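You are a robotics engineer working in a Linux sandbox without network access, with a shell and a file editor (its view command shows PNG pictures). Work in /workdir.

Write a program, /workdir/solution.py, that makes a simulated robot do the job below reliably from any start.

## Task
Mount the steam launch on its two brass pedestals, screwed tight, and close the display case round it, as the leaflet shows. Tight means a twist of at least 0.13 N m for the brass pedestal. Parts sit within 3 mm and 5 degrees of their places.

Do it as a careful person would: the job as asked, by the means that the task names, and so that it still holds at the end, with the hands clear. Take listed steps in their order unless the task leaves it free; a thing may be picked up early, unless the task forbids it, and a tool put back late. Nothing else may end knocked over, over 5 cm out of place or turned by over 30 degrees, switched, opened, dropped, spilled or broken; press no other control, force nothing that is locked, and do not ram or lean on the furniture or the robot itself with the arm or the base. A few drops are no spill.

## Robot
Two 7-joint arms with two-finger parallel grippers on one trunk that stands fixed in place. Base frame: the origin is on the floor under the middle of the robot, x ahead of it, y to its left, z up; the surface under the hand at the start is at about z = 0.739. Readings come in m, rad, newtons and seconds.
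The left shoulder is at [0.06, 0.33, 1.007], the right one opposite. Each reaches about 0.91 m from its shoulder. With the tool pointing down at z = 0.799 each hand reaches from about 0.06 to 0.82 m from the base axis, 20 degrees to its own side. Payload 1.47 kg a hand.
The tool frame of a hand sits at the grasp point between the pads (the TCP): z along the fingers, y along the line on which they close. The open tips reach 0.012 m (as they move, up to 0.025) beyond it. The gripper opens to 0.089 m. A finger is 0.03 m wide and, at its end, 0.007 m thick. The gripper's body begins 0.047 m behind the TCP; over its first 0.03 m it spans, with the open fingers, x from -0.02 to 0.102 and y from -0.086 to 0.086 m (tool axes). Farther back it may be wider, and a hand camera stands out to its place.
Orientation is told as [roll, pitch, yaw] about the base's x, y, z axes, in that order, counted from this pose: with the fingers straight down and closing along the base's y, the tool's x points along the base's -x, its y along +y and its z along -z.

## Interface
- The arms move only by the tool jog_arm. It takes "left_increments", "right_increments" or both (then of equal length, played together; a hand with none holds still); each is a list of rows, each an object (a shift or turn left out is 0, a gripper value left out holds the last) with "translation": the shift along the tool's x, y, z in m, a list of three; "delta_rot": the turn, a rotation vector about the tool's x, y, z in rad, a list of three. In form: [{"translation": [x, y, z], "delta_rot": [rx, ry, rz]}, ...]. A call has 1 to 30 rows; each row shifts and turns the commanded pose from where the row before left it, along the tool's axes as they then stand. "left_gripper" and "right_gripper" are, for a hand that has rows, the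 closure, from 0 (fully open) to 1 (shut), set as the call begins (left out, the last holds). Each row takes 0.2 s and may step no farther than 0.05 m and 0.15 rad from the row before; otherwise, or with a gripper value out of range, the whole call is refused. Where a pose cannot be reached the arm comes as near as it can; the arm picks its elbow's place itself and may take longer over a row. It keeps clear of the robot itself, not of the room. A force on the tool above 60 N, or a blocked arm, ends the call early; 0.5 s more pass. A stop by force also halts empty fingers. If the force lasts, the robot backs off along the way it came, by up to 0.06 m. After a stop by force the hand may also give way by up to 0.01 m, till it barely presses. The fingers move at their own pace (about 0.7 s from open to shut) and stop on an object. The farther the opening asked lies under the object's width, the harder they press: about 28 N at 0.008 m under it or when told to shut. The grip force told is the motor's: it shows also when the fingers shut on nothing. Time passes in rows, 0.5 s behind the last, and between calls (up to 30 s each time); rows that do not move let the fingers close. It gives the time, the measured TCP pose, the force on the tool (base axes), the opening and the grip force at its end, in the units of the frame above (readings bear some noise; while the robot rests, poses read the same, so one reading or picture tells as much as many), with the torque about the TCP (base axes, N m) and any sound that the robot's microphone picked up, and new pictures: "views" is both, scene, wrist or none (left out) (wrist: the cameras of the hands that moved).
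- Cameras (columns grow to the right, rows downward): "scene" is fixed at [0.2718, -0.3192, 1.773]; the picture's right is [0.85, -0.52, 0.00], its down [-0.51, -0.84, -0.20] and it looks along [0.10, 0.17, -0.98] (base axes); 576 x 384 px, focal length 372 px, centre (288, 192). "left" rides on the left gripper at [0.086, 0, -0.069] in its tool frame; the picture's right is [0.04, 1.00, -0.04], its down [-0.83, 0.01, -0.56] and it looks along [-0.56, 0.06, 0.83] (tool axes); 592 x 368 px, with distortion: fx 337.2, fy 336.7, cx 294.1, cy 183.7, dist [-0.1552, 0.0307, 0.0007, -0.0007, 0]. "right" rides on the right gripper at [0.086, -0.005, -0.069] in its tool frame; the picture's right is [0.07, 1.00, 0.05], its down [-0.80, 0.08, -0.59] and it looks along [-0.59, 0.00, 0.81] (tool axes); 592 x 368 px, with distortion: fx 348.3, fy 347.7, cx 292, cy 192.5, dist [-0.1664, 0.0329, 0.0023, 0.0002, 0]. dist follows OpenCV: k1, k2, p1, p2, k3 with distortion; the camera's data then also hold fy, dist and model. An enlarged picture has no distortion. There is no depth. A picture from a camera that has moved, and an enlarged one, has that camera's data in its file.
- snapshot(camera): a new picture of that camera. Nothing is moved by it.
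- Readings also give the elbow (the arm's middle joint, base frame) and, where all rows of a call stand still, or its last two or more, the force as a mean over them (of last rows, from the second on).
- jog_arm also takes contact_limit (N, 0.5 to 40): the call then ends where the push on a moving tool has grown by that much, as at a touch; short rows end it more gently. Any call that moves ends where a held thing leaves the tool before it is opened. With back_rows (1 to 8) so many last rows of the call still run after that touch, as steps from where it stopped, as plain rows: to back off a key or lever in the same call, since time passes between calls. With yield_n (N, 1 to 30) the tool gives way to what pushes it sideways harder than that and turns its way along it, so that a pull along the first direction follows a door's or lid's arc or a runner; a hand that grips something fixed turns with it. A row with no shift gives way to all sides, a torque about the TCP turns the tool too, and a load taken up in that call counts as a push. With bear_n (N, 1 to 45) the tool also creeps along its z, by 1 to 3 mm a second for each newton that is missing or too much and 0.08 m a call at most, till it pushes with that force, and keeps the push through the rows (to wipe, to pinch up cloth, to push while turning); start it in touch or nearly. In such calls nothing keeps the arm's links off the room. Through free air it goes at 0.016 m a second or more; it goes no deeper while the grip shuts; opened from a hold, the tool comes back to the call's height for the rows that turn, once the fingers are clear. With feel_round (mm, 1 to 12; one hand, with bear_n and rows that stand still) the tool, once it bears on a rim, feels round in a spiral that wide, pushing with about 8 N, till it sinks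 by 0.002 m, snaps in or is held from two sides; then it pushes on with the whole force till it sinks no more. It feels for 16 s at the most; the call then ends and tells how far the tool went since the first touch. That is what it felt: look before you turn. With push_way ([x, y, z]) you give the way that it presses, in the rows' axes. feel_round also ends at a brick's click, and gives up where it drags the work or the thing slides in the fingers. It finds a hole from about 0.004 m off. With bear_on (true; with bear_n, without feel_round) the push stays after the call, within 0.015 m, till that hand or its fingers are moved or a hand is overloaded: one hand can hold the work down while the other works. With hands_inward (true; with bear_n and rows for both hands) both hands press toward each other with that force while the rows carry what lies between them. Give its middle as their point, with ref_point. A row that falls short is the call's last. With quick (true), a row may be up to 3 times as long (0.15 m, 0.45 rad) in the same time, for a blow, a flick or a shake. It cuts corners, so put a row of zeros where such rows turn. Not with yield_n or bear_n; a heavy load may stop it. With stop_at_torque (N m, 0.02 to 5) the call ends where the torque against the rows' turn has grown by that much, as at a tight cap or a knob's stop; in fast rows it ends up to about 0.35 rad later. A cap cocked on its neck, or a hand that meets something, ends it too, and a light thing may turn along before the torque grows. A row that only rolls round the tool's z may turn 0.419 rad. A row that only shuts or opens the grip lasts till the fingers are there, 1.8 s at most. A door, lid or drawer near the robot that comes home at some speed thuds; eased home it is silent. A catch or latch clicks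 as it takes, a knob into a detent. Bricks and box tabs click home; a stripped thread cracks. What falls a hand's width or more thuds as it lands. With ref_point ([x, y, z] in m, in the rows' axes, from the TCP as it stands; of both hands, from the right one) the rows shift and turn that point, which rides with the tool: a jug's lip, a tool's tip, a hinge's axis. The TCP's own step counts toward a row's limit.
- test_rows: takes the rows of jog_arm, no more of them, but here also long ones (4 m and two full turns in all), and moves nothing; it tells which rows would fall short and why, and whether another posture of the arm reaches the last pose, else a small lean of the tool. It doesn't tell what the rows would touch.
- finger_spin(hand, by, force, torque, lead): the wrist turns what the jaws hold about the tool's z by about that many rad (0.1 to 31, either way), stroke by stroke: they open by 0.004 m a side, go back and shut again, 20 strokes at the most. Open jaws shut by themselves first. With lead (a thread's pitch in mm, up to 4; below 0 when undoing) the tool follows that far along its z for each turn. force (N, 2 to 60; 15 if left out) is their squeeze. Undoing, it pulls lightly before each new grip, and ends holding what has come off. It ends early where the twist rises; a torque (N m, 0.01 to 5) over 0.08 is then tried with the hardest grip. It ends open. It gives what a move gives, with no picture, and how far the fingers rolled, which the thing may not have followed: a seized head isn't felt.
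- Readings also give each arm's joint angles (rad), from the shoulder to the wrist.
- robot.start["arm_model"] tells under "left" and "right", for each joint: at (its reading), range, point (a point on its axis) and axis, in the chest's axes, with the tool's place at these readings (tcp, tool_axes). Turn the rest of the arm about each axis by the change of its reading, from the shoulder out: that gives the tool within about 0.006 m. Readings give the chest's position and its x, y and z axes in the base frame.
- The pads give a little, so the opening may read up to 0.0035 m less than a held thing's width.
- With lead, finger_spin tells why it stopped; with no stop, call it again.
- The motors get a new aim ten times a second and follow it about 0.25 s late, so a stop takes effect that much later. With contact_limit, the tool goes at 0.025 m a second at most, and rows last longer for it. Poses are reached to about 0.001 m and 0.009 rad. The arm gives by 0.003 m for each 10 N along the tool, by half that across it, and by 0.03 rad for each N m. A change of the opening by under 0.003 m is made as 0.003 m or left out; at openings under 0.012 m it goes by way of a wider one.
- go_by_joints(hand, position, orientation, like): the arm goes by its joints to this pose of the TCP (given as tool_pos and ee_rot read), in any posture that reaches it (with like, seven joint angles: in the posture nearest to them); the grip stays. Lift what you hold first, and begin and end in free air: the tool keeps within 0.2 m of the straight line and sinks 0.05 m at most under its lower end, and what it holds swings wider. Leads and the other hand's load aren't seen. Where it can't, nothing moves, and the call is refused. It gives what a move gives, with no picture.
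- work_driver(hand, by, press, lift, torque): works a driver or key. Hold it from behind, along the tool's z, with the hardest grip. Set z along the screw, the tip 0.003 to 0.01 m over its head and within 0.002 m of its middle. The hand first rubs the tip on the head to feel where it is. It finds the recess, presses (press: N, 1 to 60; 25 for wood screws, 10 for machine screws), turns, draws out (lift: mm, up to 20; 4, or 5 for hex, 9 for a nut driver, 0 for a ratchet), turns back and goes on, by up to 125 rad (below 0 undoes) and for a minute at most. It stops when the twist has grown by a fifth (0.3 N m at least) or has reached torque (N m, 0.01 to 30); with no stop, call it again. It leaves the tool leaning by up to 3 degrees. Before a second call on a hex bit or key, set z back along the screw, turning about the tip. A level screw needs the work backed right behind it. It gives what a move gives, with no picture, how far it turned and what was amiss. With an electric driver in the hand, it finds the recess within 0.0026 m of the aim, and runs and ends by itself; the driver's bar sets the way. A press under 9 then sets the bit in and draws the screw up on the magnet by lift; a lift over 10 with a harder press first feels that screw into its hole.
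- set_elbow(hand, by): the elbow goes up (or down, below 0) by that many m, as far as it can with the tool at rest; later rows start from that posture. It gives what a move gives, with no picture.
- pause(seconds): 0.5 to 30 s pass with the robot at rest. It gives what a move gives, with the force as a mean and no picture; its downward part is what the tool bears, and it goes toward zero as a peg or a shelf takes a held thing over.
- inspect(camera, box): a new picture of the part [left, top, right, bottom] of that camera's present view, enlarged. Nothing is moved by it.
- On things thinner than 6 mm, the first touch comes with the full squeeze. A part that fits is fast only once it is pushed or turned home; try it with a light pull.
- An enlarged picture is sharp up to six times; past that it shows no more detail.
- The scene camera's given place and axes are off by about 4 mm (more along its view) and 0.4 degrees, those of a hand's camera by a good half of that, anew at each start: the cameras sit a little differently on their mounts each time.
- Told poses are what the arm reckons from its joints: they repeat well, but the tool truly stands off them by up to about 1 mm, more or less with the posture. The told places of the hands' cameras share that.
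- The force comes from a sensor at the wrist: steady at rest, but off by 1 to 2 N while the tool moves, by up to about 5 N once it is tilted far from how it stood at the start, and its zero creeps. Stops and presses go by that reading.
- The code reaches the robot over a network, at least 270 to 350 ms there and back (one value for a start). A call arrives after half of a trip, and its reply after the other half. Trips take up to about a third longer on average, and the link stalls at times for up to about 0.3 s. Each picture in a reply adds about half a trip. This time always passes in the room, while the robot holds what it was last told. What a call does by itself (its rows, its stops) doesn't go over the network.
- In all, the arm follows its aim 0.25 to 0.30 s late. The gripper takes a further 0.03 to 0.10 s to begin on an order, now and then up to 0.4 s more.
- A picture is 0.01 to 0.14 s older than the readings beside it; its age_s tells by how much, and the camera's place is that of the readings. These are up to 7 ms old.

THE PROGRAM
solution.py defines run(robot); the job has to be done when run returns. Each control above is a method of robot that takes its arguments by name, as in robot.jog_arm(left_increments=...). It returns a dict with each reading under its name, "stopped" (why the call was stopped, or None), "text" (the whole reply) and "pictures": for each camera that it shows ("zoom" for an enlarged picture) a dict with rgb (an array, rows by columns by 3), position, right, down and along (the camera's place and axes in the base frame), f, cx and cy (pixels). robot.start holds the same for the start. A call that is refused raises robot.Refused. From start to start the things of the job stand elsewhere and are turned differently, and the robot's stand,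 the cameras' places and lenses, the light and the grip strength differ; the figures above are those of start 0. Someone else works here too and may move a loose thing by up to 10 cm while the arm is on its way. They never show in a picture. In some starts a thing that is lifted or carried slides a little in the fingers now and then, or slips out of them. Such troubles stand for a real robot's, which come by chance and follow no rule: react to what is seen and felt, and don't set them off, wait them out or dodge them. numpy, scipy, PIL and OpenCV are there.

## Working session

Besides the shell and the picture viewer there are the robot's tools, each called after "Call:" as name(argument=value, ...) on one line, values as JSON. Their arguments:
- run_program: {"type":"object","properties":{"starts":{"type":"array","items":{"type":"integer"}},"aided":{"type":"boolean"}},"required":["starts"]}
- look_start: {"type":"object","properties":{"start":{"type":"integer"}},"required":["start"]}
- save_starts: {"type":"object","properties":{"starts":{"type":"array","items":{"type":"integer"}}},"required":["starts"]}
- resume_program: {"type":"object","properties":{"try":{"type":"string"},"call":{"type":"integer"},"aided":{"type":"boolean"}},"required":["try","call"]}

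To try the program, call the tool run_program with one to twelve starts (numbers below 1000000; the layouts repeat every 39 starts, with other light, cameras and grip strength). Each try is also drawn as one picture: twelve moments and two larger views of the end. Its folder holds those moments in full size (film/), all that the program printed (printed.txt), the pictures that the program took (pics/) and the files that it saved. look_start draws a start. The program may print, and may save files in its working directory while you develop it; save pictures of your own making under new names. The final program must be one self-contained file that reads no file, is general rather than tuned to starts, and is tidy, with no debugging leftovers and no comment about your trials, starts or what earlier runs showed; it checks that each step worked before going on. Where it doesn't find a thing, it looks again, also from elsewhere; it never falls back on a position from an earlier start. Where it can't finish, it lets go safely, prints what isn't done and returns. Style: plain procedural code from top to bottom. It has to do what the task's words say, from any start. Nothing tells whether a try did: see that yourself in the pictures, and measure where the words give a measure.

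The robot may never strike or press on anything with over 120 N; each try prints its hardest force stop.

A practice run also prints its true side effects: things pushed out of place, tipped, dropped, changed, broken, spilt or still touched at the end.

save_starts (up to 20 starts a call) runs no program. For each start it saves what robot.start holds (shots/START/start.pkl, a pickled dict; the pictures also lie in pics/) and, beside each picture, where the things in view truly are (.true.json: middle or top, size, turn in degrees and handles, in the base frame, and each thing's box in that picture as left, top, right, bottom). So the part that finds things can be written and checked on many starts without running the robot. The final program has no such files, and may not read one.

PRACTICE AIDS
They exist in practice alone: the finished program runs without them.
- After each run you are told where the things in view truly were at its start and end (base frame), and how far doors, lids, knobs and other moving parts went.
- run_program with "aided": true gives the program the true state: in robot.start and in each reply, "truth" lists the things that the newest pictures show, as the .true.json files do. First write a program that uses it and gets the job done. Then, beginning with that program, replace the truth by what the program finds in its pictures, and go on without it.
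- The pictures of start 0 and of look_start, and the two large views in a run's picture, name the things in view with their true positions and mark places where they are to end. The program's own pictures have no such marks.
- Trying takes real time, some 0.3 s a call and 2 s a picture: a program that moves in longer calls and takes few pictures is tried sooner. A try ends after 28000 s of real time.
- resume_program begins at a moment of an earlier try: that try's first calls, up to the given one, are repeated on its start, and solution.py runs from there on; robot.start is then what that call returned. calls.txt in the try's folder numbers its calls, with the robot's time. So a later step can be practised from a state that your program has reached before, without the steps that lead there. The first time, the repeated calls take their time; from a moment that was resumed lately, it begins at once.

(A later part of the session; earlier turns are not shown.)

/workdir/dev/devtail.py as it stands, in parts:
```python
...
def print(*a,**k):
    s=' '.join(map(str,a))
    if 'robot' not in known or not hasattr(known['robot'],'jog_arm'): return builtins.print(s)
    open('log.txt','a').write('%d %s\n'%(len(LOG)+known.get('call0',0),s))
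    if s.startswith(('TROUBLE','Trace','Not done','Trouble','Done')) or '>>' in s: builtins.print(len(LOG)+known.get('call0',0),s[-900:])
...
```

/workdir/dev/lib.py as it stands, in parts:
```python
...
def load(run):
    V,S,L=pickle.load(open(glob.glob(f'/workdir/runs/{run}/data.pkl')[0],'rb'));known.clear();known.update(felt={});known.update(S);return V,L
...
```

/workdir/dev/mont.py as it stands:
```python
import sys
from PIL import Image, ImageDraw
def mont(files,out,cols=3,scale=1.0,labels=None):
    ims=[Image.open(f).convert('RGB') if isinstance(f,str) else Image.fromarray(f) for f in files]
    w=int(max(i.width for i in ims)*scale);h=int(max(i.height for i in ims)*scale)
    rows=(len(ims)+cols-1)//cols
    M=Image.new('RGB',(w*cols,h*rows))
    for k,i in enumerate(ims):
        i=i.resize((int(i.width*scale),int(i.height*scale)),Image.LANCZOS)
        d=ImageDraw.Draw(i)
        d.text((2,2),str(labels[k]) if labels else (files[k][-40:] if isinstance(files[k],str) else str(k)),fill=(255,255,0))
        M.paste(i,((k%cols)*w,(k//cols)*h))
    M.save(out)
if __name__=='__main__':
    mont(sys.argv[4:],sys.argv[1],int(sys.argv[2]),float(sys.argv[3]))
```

```bash
cd /workdir/runs; wc -l 026_start*/log.txt; grep -v "   hunt\|elbow" 026_start1/log.txt | awk '$1>=60 && $1<=240' | cut -c1-170 | head -120
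```

```text
  222 026_start1/log.txt
  132 026_start2/log.txt
  129 026_start3/log.txt
  154 026_start4/log.txt
  637 total
62 plate 0.4841794
62 == checkpoint plate call 62 t 156.1
71    long pane 1 0.9
71    long pane 2 0.85
71    short pane 1 0.85
71    short pane 2 0.87
71 == checkpoint panes call 71 t 178.3
79 measure pedestal 1 right 0.03 err [62.2 98.7 -5.4] -0.054
89 measure pedestal 1 right 0.96 err [ 0.4  0.1 -0.3] -0.221
89    plan pedestal 1 [('left', -0.8, 0.0), ('right', -1.04, 0.0)]
95    glance pedestal 1 0.97 [-0.04  0.07 -0.19] mm [-0.  0. -0.] mrad err [ 0.6  0.1 -0.2]
98    grip pedestal 1 left 24.1 24.11 [ 0.71 -0.7  -0.08] mm [ 5.9 -0.6 -1.2] mrad
103    down 0.92 [-0.42  3.1  10.88] mm [10.2 -3.3 -3.4] mrad [ 1.8 -0.8  1.1]
114 measure pedestal 1 right 0.91 err [-0.1  0.7 -0.2] 1.0
116    glance pedestal 1 0.93 [ 0.34 -0.06  0.07] mm [-0. -0.  0.] mrad err [-0.3  0.4 -0.1]
119    grip pedestal 1 right 24.1 24.11 [0.48 0.03 0.2 ] mm [-6.2  3.  -0.7] mrad
120    sector right -3.2008552627481204 4.101523742186674 3.141592653589793
123    glance base 0.98 [ 0.06 -0.2   0.  ] mm [ 0.   0.  -1.8] mrad err [ 0.4  0.6 -0.1]
125    glance base 0.86 [-0.4   0.13  0.  ] mm [ 0.  -0.  -3.4] mrad err [ 0.5  1.  -0.1]
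126    glance pedestal 1 0.74 [-0.24  3.87 -6.35] mm [-105.5  -12.8    9. ] mrad err [ 5.9 -0.2 -6.4]
128    on stud [0.09 0.35 2.03] mm [ 0.7 -4.3  2.1] mrad [-1.1 -0.2  2.8]
129    stroke True [-3.52  2.15 -0.79] mm [ -143.     -0.2 -3135.3] mrad [1.8 2.5 6. ] 0.01 0.0241
132    stroke True [-0.32  0.36  2.31] mm [    2.9    -7.8 -3137.5] mrad [ 0.2  0.6 -0.1] -0.01 0.0
135    stroke True [0.32 1.02 1.41] mm [   -3.4    -4.7 -3132.5] mrad [0.5 0.5 0. ] -0.01 0.0
138    stroke True [-0.1   0.65  1.61] mm [   -3.4    -6.2 -3126.5] mrad [-0.4  0.1  3. ] -0.02 0.0
141    stroke True [ 0.25 -0.17  1.31] mm [   -0.1   -10.9 -3116.5] mrad [0.4 0.8 2.5] 0.0 0.0
144    stroke True [-0.11  0.55  1.01] mm [   -0.2    -3.1 -3109.5] mrad [-0.3  0.7  3.1] 0.0 0.0
147    stroke True [-0.31  0.56  0.51] mm [    2.9    -3.  -3109.5] mrad [0.5 2.2 4.1] 0.0 0.0
150    stroke True [0.19 0.53 0.01] mm [   -7.9    -6.3 -3107.5] mrad [-2.   0.9  6. ] 0.0 0.0
153    stroke True [-0.18  1.05 -0.49] mm [   -7.7   -14.1 -3100.5] mrad [-1.3  1.1  5.3] 0.0 0.0
156    stroke True [-0.78  1.09 -0.79] mm [   -0.1   -10.8 -3100.5] mrad [0.9 1.4 6.2] 0.0 0.0
159    stroke True [-0.64  1.68 -1.09] mm [    3.    -10.8 -3100.5] mrad [0.  1.8 6.7] 0.01 0.0
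162    [162] stop: stopped in row 6 (right hand): the held thing left the tool; the commanded pose is now the measured one
162    stroke False [-0.41  0.57 -1.59] mm [ -1.6  -2.1 342.5] mrad [0.  0.3 1.2] -0.01 0.0
165    [165] stop: stopped in row 2 (right hand): the held thing left the tool; the commanded pose is now the measured one
168    tight 0.0 [-0.4 -0.1  4.4] 0.0
169    tight 0.01 [0.4 1.3 3.9] 0.0
170    tight 0.02 [0.6 1.5 3.3] 0.0
171    tight 0.02 [0.5 1.3 3.7] 0.0
171    stroke True [-0.47  1.17 -1.59] mm [-10.8  -5.7 662.4] mrad [0.5 1.3 3.7] 0.01 0.0
174    [174] stop: stopped in row 6 (right hand): the held thing left the tool; the commanded pose is now the measured one
174    stroke False [-0.78  0.99 -1.66] mm [ -4.4  -2.9 440.5] mrad [0.  0.3 1.1] -0.01 0.0
177    [177] stop: stopped in row 2 (right hand): the held thing left the tool; the commanded pose is now the measured one
180    tight 0.01 [-1.2 -0.8  6. ] 0.0
181    tight 0.03 [0.4 0.6 5.7] 0.0
182    tight 0.01 [-0.1  1.   5.2] 0.0
183    tight 0.01 [0.  1.3 5. ] 0.0
183    stroke True [-1.3   2.42 -1.63] mm [ -6.5 -12.7 231.4] mrad [0.  1.3 5. ] 0.0 0.0
186    [186] stop: stopped in row 6 (right hand): the held thing left the tool; the commanded pose is now the measured one
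186    stroke False [-0.6   0.78 -1.73] mm [ -1.9  -0.4 536.5] mrad [0.  1.5 2.5] 0.0 0.0
188 TROUBLE the pedestal 1 does not get tight
188 == checkpoint t188 call 188 t 486.3
193 measure pedestal 1 right 0.0 err [ 65.2  49.  -36.3] -0.215
203 measure pedestal 1 right 0.41 err [ 4.1 -8.6 -9.2] 0.95
221 measure pedestal 1 right 0.29 err [-189.8 -166.5  -11.5] -0.256
233 TROUBLE the pedestal 1 is not to be found
233 == checkpoint t233 call 233 t 585.6
240 measure pedestal 1 right 0.95 err [-0.2  0.6 -0.2] -0.001
240    plan pedestal 1 [('left', -0.5, 0.0), ('right', -0.5, 0.0)]
```

```bash
cd /workdir/runs; grep -v "   hunt\|elbow" 026_start1/log.txt | awk '$1>240' | cut -c1-170 | head -120
```

```text
245    glance pedestal 1 0.97 [-0.12  0.2  -0.16] mm [-0.  0.  0.] mrad err [-0.   0.5 -0. ]
248    grip pedestal 1 left 24.1 24.11 [ 0.53 -0.63  0.27] mm [-1.1 -2.7  1.2] mrad
252    down 0.97 [ 0.13 -0.22 -0.94] mm [0.1 0.5 1.9] mrad [1.9 1.3 0.1]
264 measure pedestal 1 right 0.94 err [0.4 0.4 0.1] 1.0
266    glance pedestal 1 0.91 [-0.16 -0.06  0.02] mm [-0. -0.  0.] mrad err [0.3 0.3 0.2]
269    grip pedestal 1 right 24.1 24.11 [ 0.48  0.01 -0.84] mm [-0.1  0.1 -6.4] mrad
270    sector right -3.200076752231038 4.101523742186674 3.141592653589793
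273    glance base 0.98 [0.25 0.21 0.  ] mm [0.  0.  4.2] mrad err [-0.3  0.7 -0.1]
275    glance base 0.85 [ 0.02 -0.06  0.  ] mm [ 0. -0. -4.] mrad err [-0.4  0.7 -0.1]
276    glance pedestal 1 0.99 [-0.53 -0.31 -0.28] mm [ -5.9  -1.9 -16.4] mrad err [ 0.1  0.5 -0. ]
281    on stud [ 0.62 -0.46  7.6 ] mm [-6. -4. -2.] mrad [-1.3 -0.4  8.2]
286    on stud [-0.81 -1.29  6.9 ] mm [ 5.9  3.2 -2. ] mrad [-4.4 -2.3  9. ]
291    on stud [ 1.56 -1.24  7.7 ] mm [-1.1  0.1 -2. ] mrad [-1.8 -0.8  8. ]
296    on stud [1.9 0.5 7.8] mm [-4.1 -2.   0. ] mrad [-2.5 -0.1  8.1]
301    on stud [0.21 0.83 7.4 ] mm [-6.1  0.  -2. ] mrad [-1.9 -0.8  8.2]
305    on stud [-1.05  0.33  1.3 ] mm [-3.1  0.1 -2. ] mrad [-3.3 -1.7  7.3]
306    stroke True [-1.06 -0.01  0.8 ] mm [   0.     6.3 3136.2] mrad [-2.3 -0.7  7.4] 0.01 0.0241
309    stroke True [-0.31 -0.85  0.9 ] mm [    3.2    -6.3 -3135. ] mrad [3.6 0.  1.4] 0.01 0.0241
312    stroke True [ 0.62 -0.4   0.8 ] mm [    4.7     4.7 -3129. ] mrad [-0.3  0.4  2.3] 0.0 0.0241
315    stroke True [ 0.11 -0.57  1.  ] mm [   -3.1    -0.  -3119. ] mrad [-0.4  0.7  2.7] 0.01 0.0241
318    stroke True [ 0.72 -0.4   0.2 ] mm [  -10.8    -4.8 -3114. ] mrad [-4.5 -1.9  3.6] 0.0 0.0241
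321    stroke True [-0.27 -0.05  0.5 ] mm [    4.7     0.1 -3103. ] mrad [ 0.6 -0.4  2.5] 0.01 0.0241
324    stroke False [-0.91 -0.92  0.1 ] mm [  1.1   4.4 419. ] mrad [0.  1.  0.2] -0.08 0.0241
330    tight 0.08 [-2.6 -1.   5.5] 0.0241
331    tight 0.1 [-2.4 -1.   5.7] 0.0241
332    tight 0.12 [-2.5 -1.4  5.7] 0.0241
333    tight 0.12 [-2.4 -1.3  5.8] 0.0241
334    tight 0.21 [-2.1 -1.1  5.8] 0.0241
337    glance base 0.83 [-0.44 -0.98  0.  ] mm [  0.   -0.  -10.1] mrad err [-0.3  1.2 -0.1]
338    glance pedestal 1 0.96 [-0.66 -0.85 -0.84] mm [ 0.  -0.  21.4] mrad err [ 0.3  0.3 -1.4]
339 == checkpoint p1 call 339 t 826.8
345 measure pedestal 2 right 0.98 err [-0.1  0.3 -0.2] -0.002
345    plan pedestal 2 [('left', -0.5, 0.0), ('right', -0.6, 0.0)]
350    glance pedestal 2 0.92 [ 0.08  0.44 -0.07] mm [ 0.  0. -0.] mrad err [0.  0.4 0.3]
353    grip pedestal 2 left 24.1 24.11 [-0.87 -0.53 -0.71] mm [4.5 6.1 0.2] mrad
355    [355] stop: stopped in row 6 (left hand): the held thing left the tool; the commanded pose is now the measured one
355 TROUBLE the pedestal 2 slipped out of the fingers
355 == checkpoint t355 call 355 t 871.7
362 measure pedestal 2 right 0.95 err [ 0.5 -0.2 -1. ] -0.235
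362    plan pedestal 2 [('left', -0.96, 0.0), ('right', -1.19, 0.0)]
367    glance pedestal 2 0.97 [ 0.46  0.95 -0.3 ] mm [0. 0. 0.] mrad err [ 0.5 -0.2  0. ]
370    grip pedestal 2 left 24.4 24.11 [-0.33  0.04 -0.61] mm [ 4.8  2.1 -1.3] mrad
375    down 0.92 [ 3.36  4.01 11.61] mm [ 3.2 -2.4 -0.1] mrad [ 1.8  1.2 -1.1]
384 measure pedestal 2 right 0.92 err [-0.4  0.2  0.1] 1.0
388    glance pedestal 2 0.89 [0.29 0.21 0.31] mm [-0.  0.  0.] mrad err [-0.   0.3  0.4]
391    grip pedestal 2 left 24.1 24.11 [0.16 0.06 0.31] mm [-0.6 -0.2  1.2] mrad
392    sector left 0.14693254366591013 3.9269908169872414 3.141592653589793
395    glance base 0.88 [ 1.09 -0.05 -0.  ] mm [-0.   0.   7.6] mrad err [-0.5  0.2 -0.1]
397    glance base 0.93 [ 0.25 -0.05  0.  ] mm [0.  0.  0.2] mrad err [-0.5 -0.1 -0.1]
398    glance pedestal 2 0.98 [ 0.48 -0.07 -3.57] mm [ 0.6  6.1 -5.2] mrad err [-0.8 -0.1 -0.5]
403    on stud [0.06 0.23 1.86] mm [ 2.6  1.3 -2. ] mrad [-0.2  0.9  1.8]
404    stroke True [-0.11  0.03  0.4 ] mm [   7.8   -1.6 3134.2] mrad [-1.2  1.6  5. ] 0.02 0.0241
407    stroke True [-0.21  0.02  0.5 ] mm [   3.1    3.1 3141.2] mrad [-2.3  0.6  1.2] 0.03 0.0241
410    stroke True [-0.17 -0.28  0.8 ] mm [   -7.9     6.3 -3137. ] mrad [0.8 0.6 1.9] 0.03 0.0241
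413    stroke True [-0.38 -0.21  0.4 ] mm [   -0.      3.1 -3128. ] mrad [-2.3  3.5  4.2] 0.03 0.0241
416    stroke True [0.45 0.31 0.1 ] mm [    6.2     4.7 -3126. ] mrad [1.6 3.1 2.4] 0.02 0.0241
419    stroke True [-0.01  0.04  0.8 ] mm [   -6.2    -3.2 -3116. ] mrad [2.7 1.7 3. ] 0.01 0.0241
422    stroke False [ 0.2   0.68 -0.2 ] mm [  6.9   1.6 452.2] mrad [ 0.6  0.4 -0.5] -0.08 0.0241
428    tight 0.11 [-1.4  0.7  5.1] 0.0241
429    tight 0.11 [0.2 0.3 4.3] 0.0241
430    tight 0.13 [ 0.4 -0.9  4.2] 0.0241
431    tight 0.13 [ 0.3 -1.1  4.2] 0.0241
432    tight 0.13 [-0.2 -0.9  4.2] 0.0241
433    tight 0.12 [ 0.2 -1.4  4.2] 0.0241
434    tight 0.27 [ 2.  -1.6  2.7] 0.0244
437    glance base 0.9 [ 0.47  0.94 -0.  ] mm [ 0.  -0.  -2.4] mrad err [ 0.3  0.4 -0.1]
438    glance pedestal 2 0.95 [-0.61  0.47 -0.67] mm [-0. -0. 41.] mrad err [-0.4  0.2 -0.2]
439 == checkpoint p2 call 439 t 1079.8
439    plan launch [('right', -1.11, 1.0)]
449 measure launch right 0.43 err [ -0.8  -7.  -16.1] 0.341
460 measure launch right 0.95 err [0.1 0.4 0.4] 0.565
460    plan launch [('right', -1.31, 1.17)]
463    glance launch 0.87 [ 0.2  -0.19 -0.21] mm [ 0.  0. -0.] mrad err [0.  0.2 0.2]
466    grip launch right 49.7 49.52 [-0.53 -0.08  0.59] mm [-2.1 -0.1 -1. ] mrad
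471    glance base 0.96 [-0.52 -0.13  0.  ] mm [ 0.   0.  -2.3] mrad err [ 0.3  0.9 -0.1]
472    glance launch 0.91 [-2.78  1.4  -5.52] mm [12.1 41.5 -0.8] mrad err [-0.3  0.4 -0.1]
474    glance launch 0.92 [ 0.15 -0.75 -0.31] mm [-4.2 -0.   0.5] mrad err [-0.4  0.6  0.4]
475    over [1.14 0.6  5.59] mm [ 2.3  0.1 -3.3] mrad
476    feel (0, 0, 0) [  0.36  -0.5  -10.1 ] mm [-2.8 -6.7 -2. ] mrad [-1.7 -0.6 -0.7] [-0.1, 0.21, -0.01]
481    push [ 0.19  2.3  -0.79] mm [ 7.3  0.1 -3.3] mrad [-1.9 -2.4 14.2]
490 confirm launch 0.94 0.92 [ 0.21 -0.01  0.13] mm [-1.3  0.8  1.4] mrad
490 == checkpoint launch call 490 t 1178.0
490    plan short pane 1 [('left', 0.0, 0.0), ('right', -0.61, 0.6)]
490    plan short pane 1 [('left', -0.99, 0.4), ('right', -1.01, 0.56)]
490    plan short pane 2 [('left', -0.07, 0.0), ('right', -1.16, 0.8)]
490    plan short pane 2 [('left', -1.12, 0.4), ('right', -3.13, 0.96)]
490    plan short pane 1 [('left', -0.99, 0.4), ('right', -1.01, 0.56)]
497 measure short pane 1 left 0.93 err [-0.6  0.5  0.4] 1.0
497    plan short pane 1 [('left', -0.98, 0.4)]
499    glance short pane 1 0.79 [0.   0.05 0.  ] mm [0. 0. 0.] mrad err [-0.6  0.5  0.4]
502    grip short pane 1 left 2.9 2.91 [-0.03  0.1  -0.02] mm [ 3.5 -2.9 -1. ] mrad
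505    glance base 0.92 [-0.44  0.27  0.  ] mm [0.  0.  1.4] mrad err [ 0.4  1.  -0.1]
507    hold short pane 1 err [-1.4 -3.7 18.7] [(4, -6.0)]
508    over [-0.27  0.04  5.07] mm [-3.7  1.1 -1.3] mrad
509    feel (0, 0, 0) [  0.32  -0.07 -10.13] mm [-3.7  3.1 -1.3] mrad [ 1.2  1.2 -1.1] [0.17, 0.1, -0.04]
2262    down [-44.45  -3.22   4.87] mm [ -8.2 -14.9   0.7] mrad [-1.1  2.3 12.9] [0.25, 0.14, 0.01]
2269 confirm short pane 1 0.37 0.29 [-2.61 -5.59  1.18] mm [-35.1  -2.7 104.5] mrad
2269 TROUBLE the short pane 1 does not sit in its place
2269 == checkpoint t2269 call 2269 t 3806.4
2269    plan short pane 1 [('left', -0.4, 0.4), ('right', 0.0, 0.0)]
2277 measure short pane 1 right 0.22 err [ 28.8 -14.1  12.7] 0.994
2288 measure short pane 1 right 0.39 err [ 13.2 106.3  -3.9] 0.975
2308 measure short pane 1 right 0.32 err [111.6 -97.5   5. ] 0.995
2321 TROUBLE the short pane 1 is not to be found
2321 == checkpoint t2321 call 2321 t 3924.2
2321    plan short pane 1 []
2325 measure short pane 1 left 0.29 err [ 90.4 131.   -8.2] 0.975
2333 measure short pane 1 left 0.52 err [138.9 146.8  -8.4] 1.0
2349 measure short pane 1 left 0.53 err [ 65.  127.4  -1.4] 0.999
2361 TROUBLE the short pane 1 is not to be found
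2361 == checkpoint t2361 call 2361 t 4030.2
2361 == checkpoint end call 2361 t 4030.2
```

```bash
cd /workdir/runs; grep -v "   hunt\|elbow\|stroke\|tight" 026_start2/log.txt | awk '$1>60' | cut -c1-190
```

```text
66    long pane 1 0.9
66    long pane 2 0.81
66    short pane 1 0.85
66    short pane 2 0.89
66 == checkpoint panes call 66 t 149.4
74 measure pedestal 1 right 0.88 err [ 0.2  0.2 -0.3] 1.0
76    glance pedestal 1 0.91 [-0.05 -0.2   0.07] mm [0. 0. 0.] mrad err [-0.   0.2 -0.2]
79    grip pedestal 1 right 23.6 23.5 [-0.42  0.11  0.4 ] mm [-0.1  0.2  2.2] mrad
80    sector right -2.915258562277556 4.101523742186674 3.141592653589793
85    glance base 0.94 [-0.26 -0.24 -0.  ] mm [ 0.  -0.  -0.2] mrad err [ 0.3 -0.1  0.7]
87    glance base 0.87 [-0.24  0.06  0.  ] mm [ 0.  -0.  -2.9] mrad err [0.3 0.1 0.7]
88    glance pedestal 1 0.98 [-0.76 -0.08 -1.01] mm [-1.8  0.7  0.8] mrad err [0.8 0.  0.4]
90    on stud [-0.87 -0.25  1.24] mm [0.6 2.1 0. ] mrad [-1.9 -2.2  3. ]
118    glance base 0.82 [ 0.42  0.3  -0.  ] mm [-0.   0.  -5.8] mrad err [-0.3 -0.2  0.7]
119    glance pedestal 1 0.93 [ 0.24 -0.59  0.16] mm [ 0.  -0.  -1.7] mrad err [-0.   0.1 -0.1]
120 == checkpoint p1 call 120 t 285.6
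126 measure pedestal 2 left 0.91 err [-1.4  0.3 -1.4] 0.0
126    plan pedestal 2 [('left', -1.56, 0.6), ('right', -0.92, 0.0)]
133    glance pedestal 2 0.95 [-0.11  0.87 -1.33] mm [-0. -0. -0.] mrad err [-0.   0.1 -0.5]
136    grip pedestal 2 right 23.6 23.5 [ 0.49 -0.03  0.86] mm [ 5.2 -1.7 -1.5] mrad
142    down 0.92 [ 0.55  3.84 10.74] mm [ 9.1  0.4 -2. ] mrad [-0.4  0.1  2.2]
150 measure pedestal 2 left 0.85 err [-1.   0.6 -0.8] 1.0
152    glance pedestal 2 0.92 [-0.08 -0.18 -0.03] mm [ 0. -0.  0.] mrad err [-1.   0.7 -0.8]
155    grip pedestal 2 left 23.6 23.5 [-0.31 -0.24 -0.19] mm [ 0.5 -0.2  6.1] mrad
156    sector left 0.4140609362308041 4.014257279586958 3.141592653589793
158    glance base 0.87 [ 0.14 -1.01 -0.  ] mm [-0.  -0.  -2.4] mrad err [-1.3 -0.5  0.7]
160    glance base 0.92 [-0.17 -0.3  -0.  ] mm [-0.  -0.   0.9] mrad err [-1.6 -0.4  0.7]
161    glance pedestal 2 0.98 [-0.21 -0.68 -0.5 ] mm [ 3.5 -1.5 -2. ] mrad err [-1.5  0.2 -1.7]
163    on stud [-0.71 -0.19  0.76] mm [-0.3 -1.5 -0. ] mrad [-0.8  1.   0.2]
193    glance base 0.92 [-0.    0.93 -0.  ] mm [-0.  -0.  -6.6] mrad err [-0.7 -0.3  0.7]
194    glance pedestal 2 0.94 [-0.52 -0.62 -1.87] mm [ 0.  0. 36.] mrad err [-1.2  0.8 -2.2]
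195 == checkpoint p2 call 195 t 465.4
195    plan launch [('left', -1.0, 1.0), ('left', 0.0, 0.0), ('right', -1.15, 1.0), ('right', 0.0, 0.0)]
199 measure launch left 0.94 err [-0.6  0.9 -1.1] 1.0
199    plan launch [('left', -1.01, 1.0), ('left', -0.23, 0.0)]
201    glance launch 0.87 [-0.18  0.4  -0.  ] mm [-0. -0. -0.] mrad err [-0.9  0.6 -1.1]
204    grip launch left 43.2 44.33 [ 0.26 -0.11  0.19] mm [ 1.3 -1.5  3.1] mrad
208    glance base 0.93 [ 1.54  0.   -0.  ] mm [-0.   0.   6.1] mrad err [-0.5 -1.8  0.7]
209    glance launch 0.8 [-0.32  0.33 -0.17] mm [-4.6  0.5  3.6] mrad err [-1.   0.5 -0.8]
211    glance launch 0.82 [-0.11 -0.56  0.32] mm [ 4.  -0.5 -1.8] mrad err [-0.6 -0.1 -1. ]
212    over [-0.14 -0.01  5.13] mm [-0.7  2.5  0.9] mrad
216    feel (0, 0, 0) [-0.41  0.52 -9.97] mm [-0.7  3.5 -1.1] mrad [0.  1.  0.3] [0.06, 0.02, -0.04]
220    push [-0.5   0.84 -1.17] mm [-2.7  2.5 -3.1] mrad [-5.3  2.8 12. ]
227 confirm launch 0.92 0.93 [ 0.19 -0.51  0.77] mm [-8.5  1.8  5.5] mrad
227 == checkpoint launch call 227 t 527.0
227    plan short pane 1 [('left', -0.03, 0.0), ('right', -1.03, 0.8)]
227    plan short pane 1 [('left', -0.03, 0.0), ('right', -2.22, 0.96)]
227    plan short pane 2 [('left', -0.12, 0.0), ('right', -3.08, 0.96)]
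227    plan short pane 2 [('left', -0.12, 0.0), ('right', -4.12, 1.12)]
227    plan short pane 1 [('left', -0.03, 0.0), ('right', -1.03, 0.8)]
231 measure short pane 1 left 0.91 err [-0.2 -0.3 -0.3] 1.0
231    plan short pane 1 [('left', -0.05, 0.0)]
233    glance short pane 1 0.79 [-0.   -0.05  0.  ] mm [0. 0. 0.] mrad err [-0.2 -0.4 -0.3]
236    grip short pane 1 left 2.7 2.84 [-0.02  0.47  0.04] mm [ 4.1 -3.3 -2. ] mrad
239    glance base 0.86 [ 0.67 -0.2  -0.  ] mm [-0.   0.   0.3] mrad err [-0.4  0.3  0.7]
241    hold short pane 1 err [-0.4 -0.6  4.5] [(0, 8.0)]
242    over [-0.54  0.51  5.75] mm [-0.   5.7  2.2] mrad
243    feel (0, 0, 0) [  0.06   0.35 -10.06] mm [-0.   3.7  2.2] mrad [ 0.6  0.3 -0.3] [0.0, 0.04, -0.01]
247    down [ 0.65 -0.17  4.78] mm [-2.  -1.4  2.2] mrad [-1.   0.2  9. ] [-0.02, 0.21, 0.0]
254 confirm short pane 1 0.91 0.98 [3.26 6.99 0.68] mm [63.6  2.5  0.1] mrad
254 TROUBLE the short pane 1 does not sit in its place
254 == checkpoint t254 call 254 t 578.0
254    plan short pane 1 [('left', 0.0, 0.0), ('right', -0.48, 0.4)]
258 measure short pane 1 left 1.0 err [ 0.6 -4.5 -1.1] 0.996
258    plan short pane 1 [('left', 0.0, 0.0)]
260    glance short pane 1 0.9 [ 0.   -0.09  0.  ] mm [-0.  0.  0.] mrad err [ 0.6 -4.6 -1.1]
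263    grip short pane 1 left 4.0 2.84 [ 0.51  0.66 -0.3 ] mm [15.9 -2.7  1.7] mrad
266    glance base 0.53 [-2.31 -4.53  0.  ] mm [-0.  -0.  34.8] mrad err [ -5.3  11.9 -42.3]
273 measure base right 0.42 err [ 10.3 -31.1 -11.3] 1.0
284 measure base right 0.68 err [  0.9  -2.2 -11.3] 1.0
284 TROUBLE the base has moved
284 == checkpoint t284 call 284 t 641.0
285    [285] >> left hand out of reach, approached as far as the arm can: row 13 (row 13: the arm would meet the other arm; short by 0.013 m and 0.0 rad)
285 TROUBLE the left hand was stopped on its way
285 == checkpoint t285 call 285 t 645.9
285 == checkpoint end call 285 t 645.9
```

```bash
cd /workdir/runs; grep -v "   hunt\|elbow\|stroke\|tight" 026_start3/log.txt | awk '$1>60' | cut -c1-170 | tail -62
```

```text
63    short pane 1 0.83
63    short pane 2 0.86
63 == checkpoint panes call 63 t 160.6
68 measure pedestal 1 right 0.92 err [-0.4 -0.6 -1.2] 0.003
68    plan pedestal 1 []
68    plan pedestal 1 [('left', -0.5, 0.5), ('right', -0.9, 0.62), ('right', -0.73, 0.7)]
72    glance pedestal 1 0.94 [-0.11  0.35  0.  ] mm [ 0.  0. -0.] mrad err [-0.3 -0.6 -0.8]
75    grip pedestal 1 left 31.5 31.71 [ 0.54 -0.11  0.33] mm [0.2 1.  1.1] mrad
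80    down 0.0 [-0.27 -0.38 -0.38] mm [-1.   2.1  2. ] mrad [-0.4  1.2  4.2]
88 measure pedestal 1 right 0.95 err [ 0.1 -0.3 -0.8] 0.0
88    plan pedestal 1 [('left', -0.5, 0.0), ('right', -0.5, 0.0)]
92    glance pedestal 1 0.97 [ 0.15  0.27 -0.14] mm [ 0. -0. -0.] mrad err [-0.  -0.5 -0.6]
95    grip pedestal 1 left 24.8 24.85 [-0.44 -0.47  0.16] mm [-3.4 -1.4 -3.9] mrad
2204    down 0.97 [-11.76 -72.17  17.84] mm [278.4   3.7 -26.7] mrad [ 0.7 -0.5 13.1]
2208    [2208] stop: stopped in row 15 (left hand): the force on the tool passed its limit at 72 N (the readings are from after the stop); the commanded pose is now the m
2208 TROUBLE the left hand was stopped on its way
2208 == checkpoint t2208 call 2208 t 3095.4
2212 measure pedestal 1 left 0.84 err [-0.4 -0.1  0.4] 1.0
2212    plan pedestal 1 [('left', -1.87, 1.1), ('right', -1.86, 1.1)]
2217    glance pedestal 1 0.94 [ 0.11 -0.12 -0.31] mm [-0.  0. -0.] mrad err [-0.6 -0.1  0.1]
2220    grip pedestal 1 right 24.8 24.85 [-1.68  0.73 -2.1 ] mm [-4.1 -4.  -2.1] mrad
2224    down 1.0 [-0.39 -0.95  0.09] mm [-4.1 -0.   1.9] mrad [ 1.2 -0.3  2.5]
2233 measure pedestal 1 left 0.84 err [ 0.  -0.5 -0.2] 1.0
2237    glance pedestal 1 0.9 [0.21 0.08 0.15] mm [-0.  0.  0.] mrad err [-0.1 -0.3 -0.1]
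2240    grip pedestal 1 right 24.8 24.85 [-0.83 -0.01  0.11] mm [-0.7 -0.3  1.1] mrad
2241    sector right -2.8881398025175082 3.665191429188092 3.141592653589793
2244    glance base 0.98 [-1.81  3.73  0.  ] mm [-0.  -0.  -7.8] mrad err [-0.9  0.2 -0. ]
2246    glance base 0.88 [-0.51  0.11 -0.  ] mm [ 0.  -0.  -3.6] mrad err [-1.   0.7 -0. ]
2247    glance pedestal 1 0.97 [-0.1   0.48  0.41] mm [-6.7 -0.5  2.3] mrad err [-0.7  0.6 -0.1]
2249    on stud [ 0.15 -0.8   2.98] mm [-1.7 -4.2 -0. ] mrad [-0.3 -1.9  4.2]
2284    glance base 0.86 [ 1.17  0.93 -0.  ] mm [0.  0.  3.4] mrad err [-0.7 -0.1 -0. ]
2285    glance pedestal 1 0.93 [ 0.88 -0.15  0.95] mm [ 0.  -0.  13.1] mrad err [-0.7  0.   0.6]
2286 == checkpoint p1 call 2286 t 3296.0
2290 measure pedestal 2 right 0.93 err [-0.1 -0.3 -1. ] -0.002
2290    plan pedestal 2 [('left', -0.54, 0.0), ('right', -0.54, 0.0)]
2293    glance pedestal 2 0.96 [ 0.31  0.16 -0.02] mm [-0. -0. -0.] mrad err [-0.2 -0.6 -0.8]
2296    grip pedestal 2 left 24.8 24.85 [ 0.1  -0.25 -0.97] mm [-2.3  0.2  1.6] mrad
2301    down 0.97 [-0.24 -0.36 -1.04] mm [ 1.   1.  -1.1] mrad [2.9 0.5 2.4]
2311 measure pedestal 2 right 0.92 err [ 0.3 -0.2 -0.6] 1.0
2314    glance pedestal 2 0.9 [-0.28 -0.26  0.27] mm [ 0. -0.  0.] mrad err [ 0.2 -0.6 -0.4]
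2317    grip pedestal 2 left 24.8 24.85 [0.21 0.39 0.31] mm [ 0.4 -1.5 -0.9] mrad
2318    sector left 0.45414610458082105 4.1887902047863905 3.141592653589793
2320    glance base 0.91 [ 0.34 -0.16  0.  ] mm [-0.  -0.  -3.5] mrad err [-0.8 -0.5 -0. ]
2322    glance base 0.95 [-0.09  0.51  0.  ] mm [-0.  -0.   0.6] mrad err [-0.3 -0.2 -0. ]
2323    glance pedestal 2 0.96 [-0.33  0.53  0.3 ] mm [-4.3  3.5  9.4] mrad err [-0.4 -0.3 -0.4]
2327    on stud [-0.22  0.48  2.58] mm [-2.  -0.4 -7. ] mrad [-3.3  2.7  7.4]
2361    glance base 0.94 [ 0.42  0.15 -0.  ] mm [-0. -0. -1.] mrad err [-0.  -0.6 -0. ]
2362    glance pedestal 2 0.93 [-0.22  0.08 -0.24] mm [ 0.  -0.   2.1] mrad err [-0.6 -0.2 -0.6]
2363 == checkpoint p2 call 2363 t 3494.0
2363    plan launch []
2368 measure launch right 0.17 err [ 441.4 -383.6    6.5] 0.477
2368 TROUBLE the right hand finds no view of the launch
2368 == checkpoint t2368 call 2368 t 3509.8
2368    plan launch []
2372 measure launch right 0.21 err [ 437.1 -383.7  -15.8] 0.503
2372 TROUBLE the right hand finds no view of the launch
2372 == checkpoint t2372 call 2372 t 3521.6
2372    plan launch []
2376 measure launch right 0.15 err [ 437.6 -382.1   12.7] 0.39
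2376 TROUBLE the right hand finds no view of the launch
2376 == checkpoint t2376 call 2376 t 3533.5
2376 == checkpoint end call 2376 t 3533.5
```

```bash
cd /workdir/runs; grep -v "   hunt\|elbow\|stroke\|tight\|plan " 026_start4/log.txt | awk '$1>60' | cut -c1-170 | tail -62
```

```text
101    sector left 2.4060048396042037 3.141592653589793 2.617993877991494
104    glance base 0.95 [0.73 0.17 0.  ] mm [-0.  0. -0.] mrad err [-0.4  0.5  0.3]
106    glance base 0.91 [-0.12  0.32 -0.  ] mm [-0.   0.   0.9] mrad err [-0.1  0.6  0.3]
107    glance pedestal 1 0.99 [ 0.67 -0.17 -0.46] mm [ 5.2 -0.8  7.1] mrad err [0.5 0.1 0.1]
109    on stud [ 0.11 -0.33  1.79] mm [ 3.2 -1.1  0. ] mrad [-0.9  0.6  2.3]
142    glance base 0.95 [-0.32  0.02  0.  ] mm [-0.  -0.  -4.9] mrad err [-0.  -0.1  0.3]
143    glance pedestal 1 0.92 [-0.16 -0.19  0.  ] mm [0.  0.  1.7] mrad err [ 0.1  0.5 -0.4]
144 == checkpoint p1 call 144 t 335.9
148 measure pedestal 2 left 0.95 err [ 0.1 -0.5  0.1] 0.006
151    glance pedestal 2 0.93 [ 0.02  0.14 -0.13] mm [ 0.  0. -0.] mrad err [ 0.2 -0.4  0.2]
154    grip pedestal 2 left 25.2 24.99 [-0.15 -0.05 -0.31] mm [-0.3 -2.6 -3.3] mrad
158    down 0.97 [-0.02  0.02  0.16] mm [ 0.2  0.3 -3.4] mrad [-0.4  0.7  2.2]
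172 measure pedestal 2 right 0.91 err [ 0.4  0.9 -0.4] 1.0
177    glance pedestal 2 0.89 [0.19 0.29 0.03] mm [-0.  0.  0.] mrad err [ 0.4  0.5 -0.4]
180    grip pedestal 2 left 24.8 24.99 [ 0.11 -0.1  -0.19] mm [ 1.3 -0.8 -4.5] mrad
181    sector left 0.30102901258652515 3.665191429188092 3.141592653589793
184    glance base 0.92 [ 0.12 -0.24  0.  ] mm [-0. -0.  1.] mrad err [-0.3 -0.2  0.3]
186    glance base 0.95 [-0.15  0.09 -0.  ] mm [-0.  -0.  -1.3] mrad err [-0.2 -0.   0.3]
187    glance pedestal 2 0.98 [-0.16 -0.   -0.88] mm [1.3 5.7 7.7] mrad err [ 0.   0.5 -0. ]
189    on stud [0.14 0.16 2.82] mm [-2.7  1.1  2. ] mrad [-2.2  1.   3.5]
220    glance base 0.93 [-0.69  0.48  0.  ] mm [-0.  -0.   2.3] mrad err [0.4 0.6 0.3]
221    glance pedestal 2 0.94 [-0.23 -0.76 -0.02] mm [0.  0.  0.6] mrad err [-0.1 -0.2 -0.4]
222 == checkpoint p2 call 222 t 527.1
226 measure launch left 0.93 err [0.1 0.  0.1] 1.0
228    glance launch 0.9 [ 0.08 -0.28 -0.11] mm [ 0.  0. -0.] mrad err [-0.2 -0.  -0. ]
231    grip launch left 46.1 47.14 [-0.58  0.62 -0.55] mm [-5.9 -0.7  1.8] mrad
234    glance base 0.96 [ 1.29 -0.39  0.  ] mm [-0.  -0.   0.2] mrad err [-0.2 -0.7  0.3]
235    glance launch 0.83 [ 0.31 -0.88 -0.04] mm [-6.8  1.9  3.9] mrad err [-0.7 -0.1 -0.1]
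237    glance launch 0.82 [-0.63  0.09 -0.28] mm [-2.3  1.5  0.5] mrad err [-0.3  0.1 -0.2]
238    over [0.53 0.37 5.53] mm [-2.1 -1.3 -2.7] mrad
243    feel (0, 0, 0) [ -1.    -1.15 -10.58] mm [-6.1  2.7 -1.7] mrad [-0.7  2.7 -0.8] [0.14, 0.04, -0.02]
251    push [-0.23  0.34  1.44] mm [-0.1  7.7  0.3] mrad [-3.1  3.1 10.4]
258 confirm launch 0.95 0.94 [ 0.14 -0.4   0.03] mm [-8.  -0.1  2.1] mrad
258 == checkpoint launch call 258 t 585.8
262 measure short pane 1 left 0.91 err [-0.3 -0.6  0.2] 1.0
264    glance short pane 1 0.81 [-0.    0.41  0.  ] mm [ 0.  0. -0.] mrad err [-0.3 -0.2  0.2]
267    grip short pane 1 left 2.9 3.02 [ 0.69  0.11 -0.12] mm [0.4 0.8 3.3] mrad
270    glance base 0.95 [0.16 0.14 0.  ] mm [-0.  -0.   0.5] mrad err [-0.5 -0.1  0.3]
272    hold short pane 1 err [ 0.2 -0.  -0.7] [(0, -9.0)]
273    over [-0.15  0.03  4.77] mm [-2.  -1.2  1.9] mrad
274    feel (0, 0, 0) [  0.54   0.14 -10.93] mm [-2.  -1.2  1.9] mrad [ 0.2  0.3 -0.2] [-0.03, 0.04, 0.0]
278    down [1.01 0.41 0.29] mm [-2.  -1.2 -0.1] mrad [-2.2 -0.3  8.3] [-0.02, 0.19, -0.01]
285 confirm short pane 1 0.97 0.72 [-0.22 -2.81  0.06] mm [-26.5   3.8   0.4] mrad
285 TROUBLE the short pane 1 does not sit in its place
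285 == checkpoint t285 call 285 t 633.6
289 measure short pane 1 left 0.9 err [-1.1  4.6  4.4] 0.994
291    glance short pane 1 0.88 [0.   1.88 0.  ] mm [ 0.  0. -0.] mrad err [-0.8  6.5  4.6]
294    grip short pane 1 left 4.3 3.02 [ 0.4   0.73 -0.15] mm [-18.4  -3.    0.3] mrad
297    glance base 0.63 [-4.24  0.18 -0.  ] mm [ 0.   0.  -4.4] mrad err [-2.7 -8.9  0.3]
299    hold short pane 1 err [-1.8  0.4  4.3] [(1, -9.0)]
300    over [0.32 0.32 5.25] mm [-0.  -1.  -1.7] mrad
301    feel (0, 0, 0) [  1.13   0.51 -10.95] mm [-0.  -3.  -1.7] mrad [ 0.5  0.1 -0.6] [-0.04, -0.06, 0.01]
305    down [ 0.29 -0.19  5.68] mm [-2.   6.   0.3] mrad [-0.7 -1.2  8.6] [0.04, 0.5, 0.08]
312 confirm short pane 1 0.95 0.43 [-7.32 -7.12  4.84] mm [-49.4  70.7  26.5] mrad
312 TROUBLE the short pane 1 does not sit in its place
312 == checkpoint t312 call 312 t 681.6
316 measure short pane 1 left 0.62 err [-1.  21.2  5.7] 1.0
318    glance short pane 1 0.57 [-0.    1.44  0.  ] mm [-0. -0.  0.] mrad err [-0.8 22.7  5.7]
321    grip short pane 1 left 0.0 3.02 [-0.2   0.03  0.33] mm [ 3.7 -1.4 -0.5] mrad
322 TROUBLE the fingers missed the short pane 1
322 == checkpoint t322 call 322 t 701.7
322 == checkpoint end call 322 t 701.7
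```

```bash
cd /workdir/dev; cat lib.py show.py ed.py; sed -n '508,530p' ../runs/026_start1/calls.txt | cut -c1-220
```

```text
import glob,pickle,json
src=''.join(open(f).read() for f in sorted(glob.glob('/workdir/dev/src/*.py')))+open('/workdir/dev/devtail.py').read()
open('/tmp/all_src.py','w').write(src)
exec(compile(src,'/tmp/all_src.py','exec'))
from mont import mont
def shot_truth(s):
    T={}
    for f in glob.glob('/workdir/shots/%s/pics/*.true.json'%s):
        d=json.load(open(f))
        for t in (d if isinstance(d,list) else d['things']):
            if 'centre' in t: T[(t['name'],tuple(t['centre']))]=t
    return list(T.values())
SHOTS=sorted(int(x.split('/')[-1]) for x in glob.glob('/workdir/shots/*'))
def load(run):
    V,S,L=pickle.load(open(glob.glob(f'/workdir/runs/{run}/data.pkl')[0],'rb'));known.clear();known.update(felt={});known.update(S);return V,L
def draw(v,at,col=(255,0,255)):
    im=v['rgb'].copy()
    for n,F in at.items():
        P=visible_edges(v,shape_of(n),F,[])[0]
        if len(P):
            for p in project(v,place(F,P)): im[int(round(p[1])),int(round(p[0]))]=col; im[int(round(p[1])),int(round(p[0]))+1]=col
    return im
def heat(m): return np.clip(np.stack([m*90+0,m*90,-m*90],-1),0,255).astype(np.uint8)
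def mid(n,F):
    c=corners_of(n);return carry(F,(c.min(0)+c.max(0))/2)
def why(h,tool,w,ign,lim=.004):
    c,r=arm_balls(h,tool[None],w,*postures(h,tool[None])[2:])
    for nm,th in [(m,(shape_of(m),F)) for m,F in known['at'].items() if m not in ign]+[('sur%d'%j,([x],known['at']['board'])) for j,x in enumerate(SURROUNDINGS)]:
        d=(distance_to(c,[th])-r)[0]
        if d.min()<lim: print('  ',nm,mm(d.min()),mm(carry(inverse(tool),c[0,d.argmin()])))
from PIL import Image
import glob,sys
sys.path.insert(0,'/workdir/dev')
from mont import mont
import numpy as np
d=sorted(glob.glob('/workdir/runs/*'))[-1] if sys.argv[1]=='last' else glob.glob('/workdir/runs/'+sys.argv[1]+'*')[0]
f=[x for x in sorted(glob.glob(d+"/pics/*.png")) if "/000_" not in x]
a=int(sys.argv[2]) if len(sys.argv)>2 else 0
b=int(sys.argv[3]) if len(sys.argv)>3 else 999
cols=int(sys.argv[4]) if len(sys.argv)>4 else 3
sc=float(sys.argv[5]) if len(sys.argv)>5 else 1
f=f[a:b]
mont([np.array(Image.open(x).convert('RGB').rotate(0 if 'scene' in x else 180)) for k,x in enumerate(f)],'/tmp/m.png',cols,sc,labels=[x.split('/')[-1] for x in f])
print(d,len(f))
import re
def sub(p,a,b,n=1):
    p='/workdir/dev/'+p;s=open(p).read()
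    assert a in s,(p,a[:60])
    open(p,'w').write(s.replace(a,b) if n==0 else s.replace(a,b,n))
def fn(p,name,new):
    p='/workdir/dev/'+p;s=open(p).read()
    lines=s.split('\n');i=[k for k,l in enumerate(lines) if l.startswith('def %s('%name)][0];j=i+1
    while j<len(lines) and (lines[j]=='' or lines[j][0]==' '): j+=1
    new=new.strip('\n').split('\n')+['',''] if new else []
    open(p,'w').write('\n'.join(lines[:i]+new+(lines[j:] or [''])))
508 1216.9 s jog_arm
509 1218.6 s jog_arm
510 1223.4 s jog_arm
511 1224.9 s jog_arm
512 1226.2 s jog_arm
513 1227.7 s jog_arm
514 1229.2 s jog_arm
515 1230.5 s jog_arm
516 1232.1 s jog_arm
517 1233.4 s jog_arm
518 1234.7 s jog_arm
519 1236.3 s jog_arm
520 1237.8 s jog_arm
521 1239.2 s jog_arm
522 1240.8 s jog_arm
523 1242.3 s jog_arm
524 1243.7 s jog_arm
525 1245.2 s jog_arm
526 1246.7 s jog_arm
527 1247.9 s jog_arm
528 1249.5 s jog_arm
529 1251.0 s jog_arm
530 1252.3 s jog_arm
```

```bash
cd /workdir/dev; cat > /tmp/a.py <<'E'
import sys;sys.path.insert(0,'/workdir/dev')
from lib import *
V,L=load('026_start1')
for i in list(range(508,520))+[1500,1501,1502]:
    c,a,r=L[i];print(i+1,len(a['left_increments']),a.get('contact_limit'),r['left_tool_pos'],r['left_contact_force'],(r['stopped'] or '')[:60])
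V,L=load('026_start3')
for i in list(range(97,108))+[1500,1501,1502]:
    c,a,r=L[i]
    if c=='jog_arm': print(i+1,len(a['left_increments']),a.get('contact_limit'),r['left_tool_pos'],r['left_contact_force'],(r['stopped'] or '')[:60])
V,L=load('026_start4')
vs=[v for v in V if 262<v['call']<=285]
print([v['call'] for v in vs])
mont([v['rgb'][::-1,::-1] for v in vs],'/tmp/m.png',3,1)
E
python3 /tmp/a.py
```

```text
509 4 4 [0.5574, -0.1773, 0.9977] [1.2, 1.2, -1.1] 
510 23 8 [0.5577, -0.1745, 0.9151] [1.3, 1.0, -1.1] stopped in row 19 (left hand): the force on the tool changed
511 3 None [0.5578, -0.1745, 0.9151] [0.2, 1.6, 2.1] 
512 2 None [0.5578, -0.1745, 0.915] [-0.6, 2.9, 4.4] 
513 5 8 [0.5584, -0.1744, 0.9146] [1.6, 1.1, -1.3] stopped in row 3 (left hand): the force on the tool changed 
514 3 None [0.5581, -0.1745, 0.9144] [0.4, 2.5, 2.4] 
515 2 None [0.5581, -0.1745, 0.9144] [0.1, 2.9, 3.5] 
516 5 8 [0.5578, -0.1746, 0.9143] [0.7, 1.3, -0.5] stopped in row 3 (left hand): the force on the tool changed 
517 2 None [0.5582, -0.1748, 0.9143] [-0.1, 1.6, 2.2] 
518 2 None [0.5582, -0.1748, 0.9143] [-0.9, 2.6, 4.4] 
519 5 8 [0.5581, -0.1749, 0.9144] [0.8, 0.0, -0.7] stopped in row 3 (left hand): the force on the tool changed 
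520 3 None [0.5582, -0.1749, 0.9143] [-0.2, 1.3, 2.3] 
1501 3 None [0.5282, -0.1752, 0.9058] [0.6, -0.1, 2.1] 
1502 2 None [0.5283, -0.1752, 0.9058] [0.0, 0.5, 4.3] 
1503 3 8 [0.5283, -0.1756, 0.9055] [0.9, -0.2, -0.8] stopped in row 3 (left hand): the force on the tool changed 
98 8 2.5 [0.4225, 0.1964, 0.7992] [2.8, 1.8, 3.8] stopped in row 1 (left hand): the force on the tool changed 
99 3 None [0.423, 0.1962, 0.7976] [2.7, 1.8, 5.6] 
100 7 2.5 [0.4236, 0.1952, 0.7987] [3.3, 0.3, 3.0] stopped in row 2 (left hand): the force on the tool changed 
101 3 None [0.4236, 0.1959, 0.7975] [2.1, 0.7, 9.5] 
102 7 2.5 [0.4231, 0.1964, 0.7981] [3.3, 0.3, 3.2] stopped in row 2 (left hand): the force on the tool changed 
103 3 None [0.4229, 0.1959, 0.7974] [2.0, 2.2, 11.2] 
104 7 2.5 [0.4227, 0.196, 0.7978] [2.9, 0.6, 3.8] stopped in row 1 (left hand): the force on the tool changed 
105 3 None [0.4225, 0.1962, 0.7976] [1.2, 1.1, 10.7] 
106 7 2.5 [0.4227, 0.196, 0.7982] [2.7, 1.1, 4.0] stopped in row 1 (left hand): the force on the tool changed 
107 3 None [0.4224, 0.196, 0.7979] [1.0, 1.7, 11.1] 
108 7 2.5 [0.4222, 0.1958, 0.7984] [2.9, 1.5, 4.2] stopped in row 1 (left hand): the force on the tool changed 
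1501 3 None [0.4295, 0.2516, 0.775] [0.5, 1.6, 10.9] 
1502 1 2.5 [0.4294, 0.2514, 0.7751] [2.4, 0.8, 2.0] stopped in row 1 (left hand): the force on the tool changed 
1503 3 None [0.4296, 0.2514, 0.775] [0.7, 1.3, 10.8] 
[264, 270, 272, 283, 285]
```

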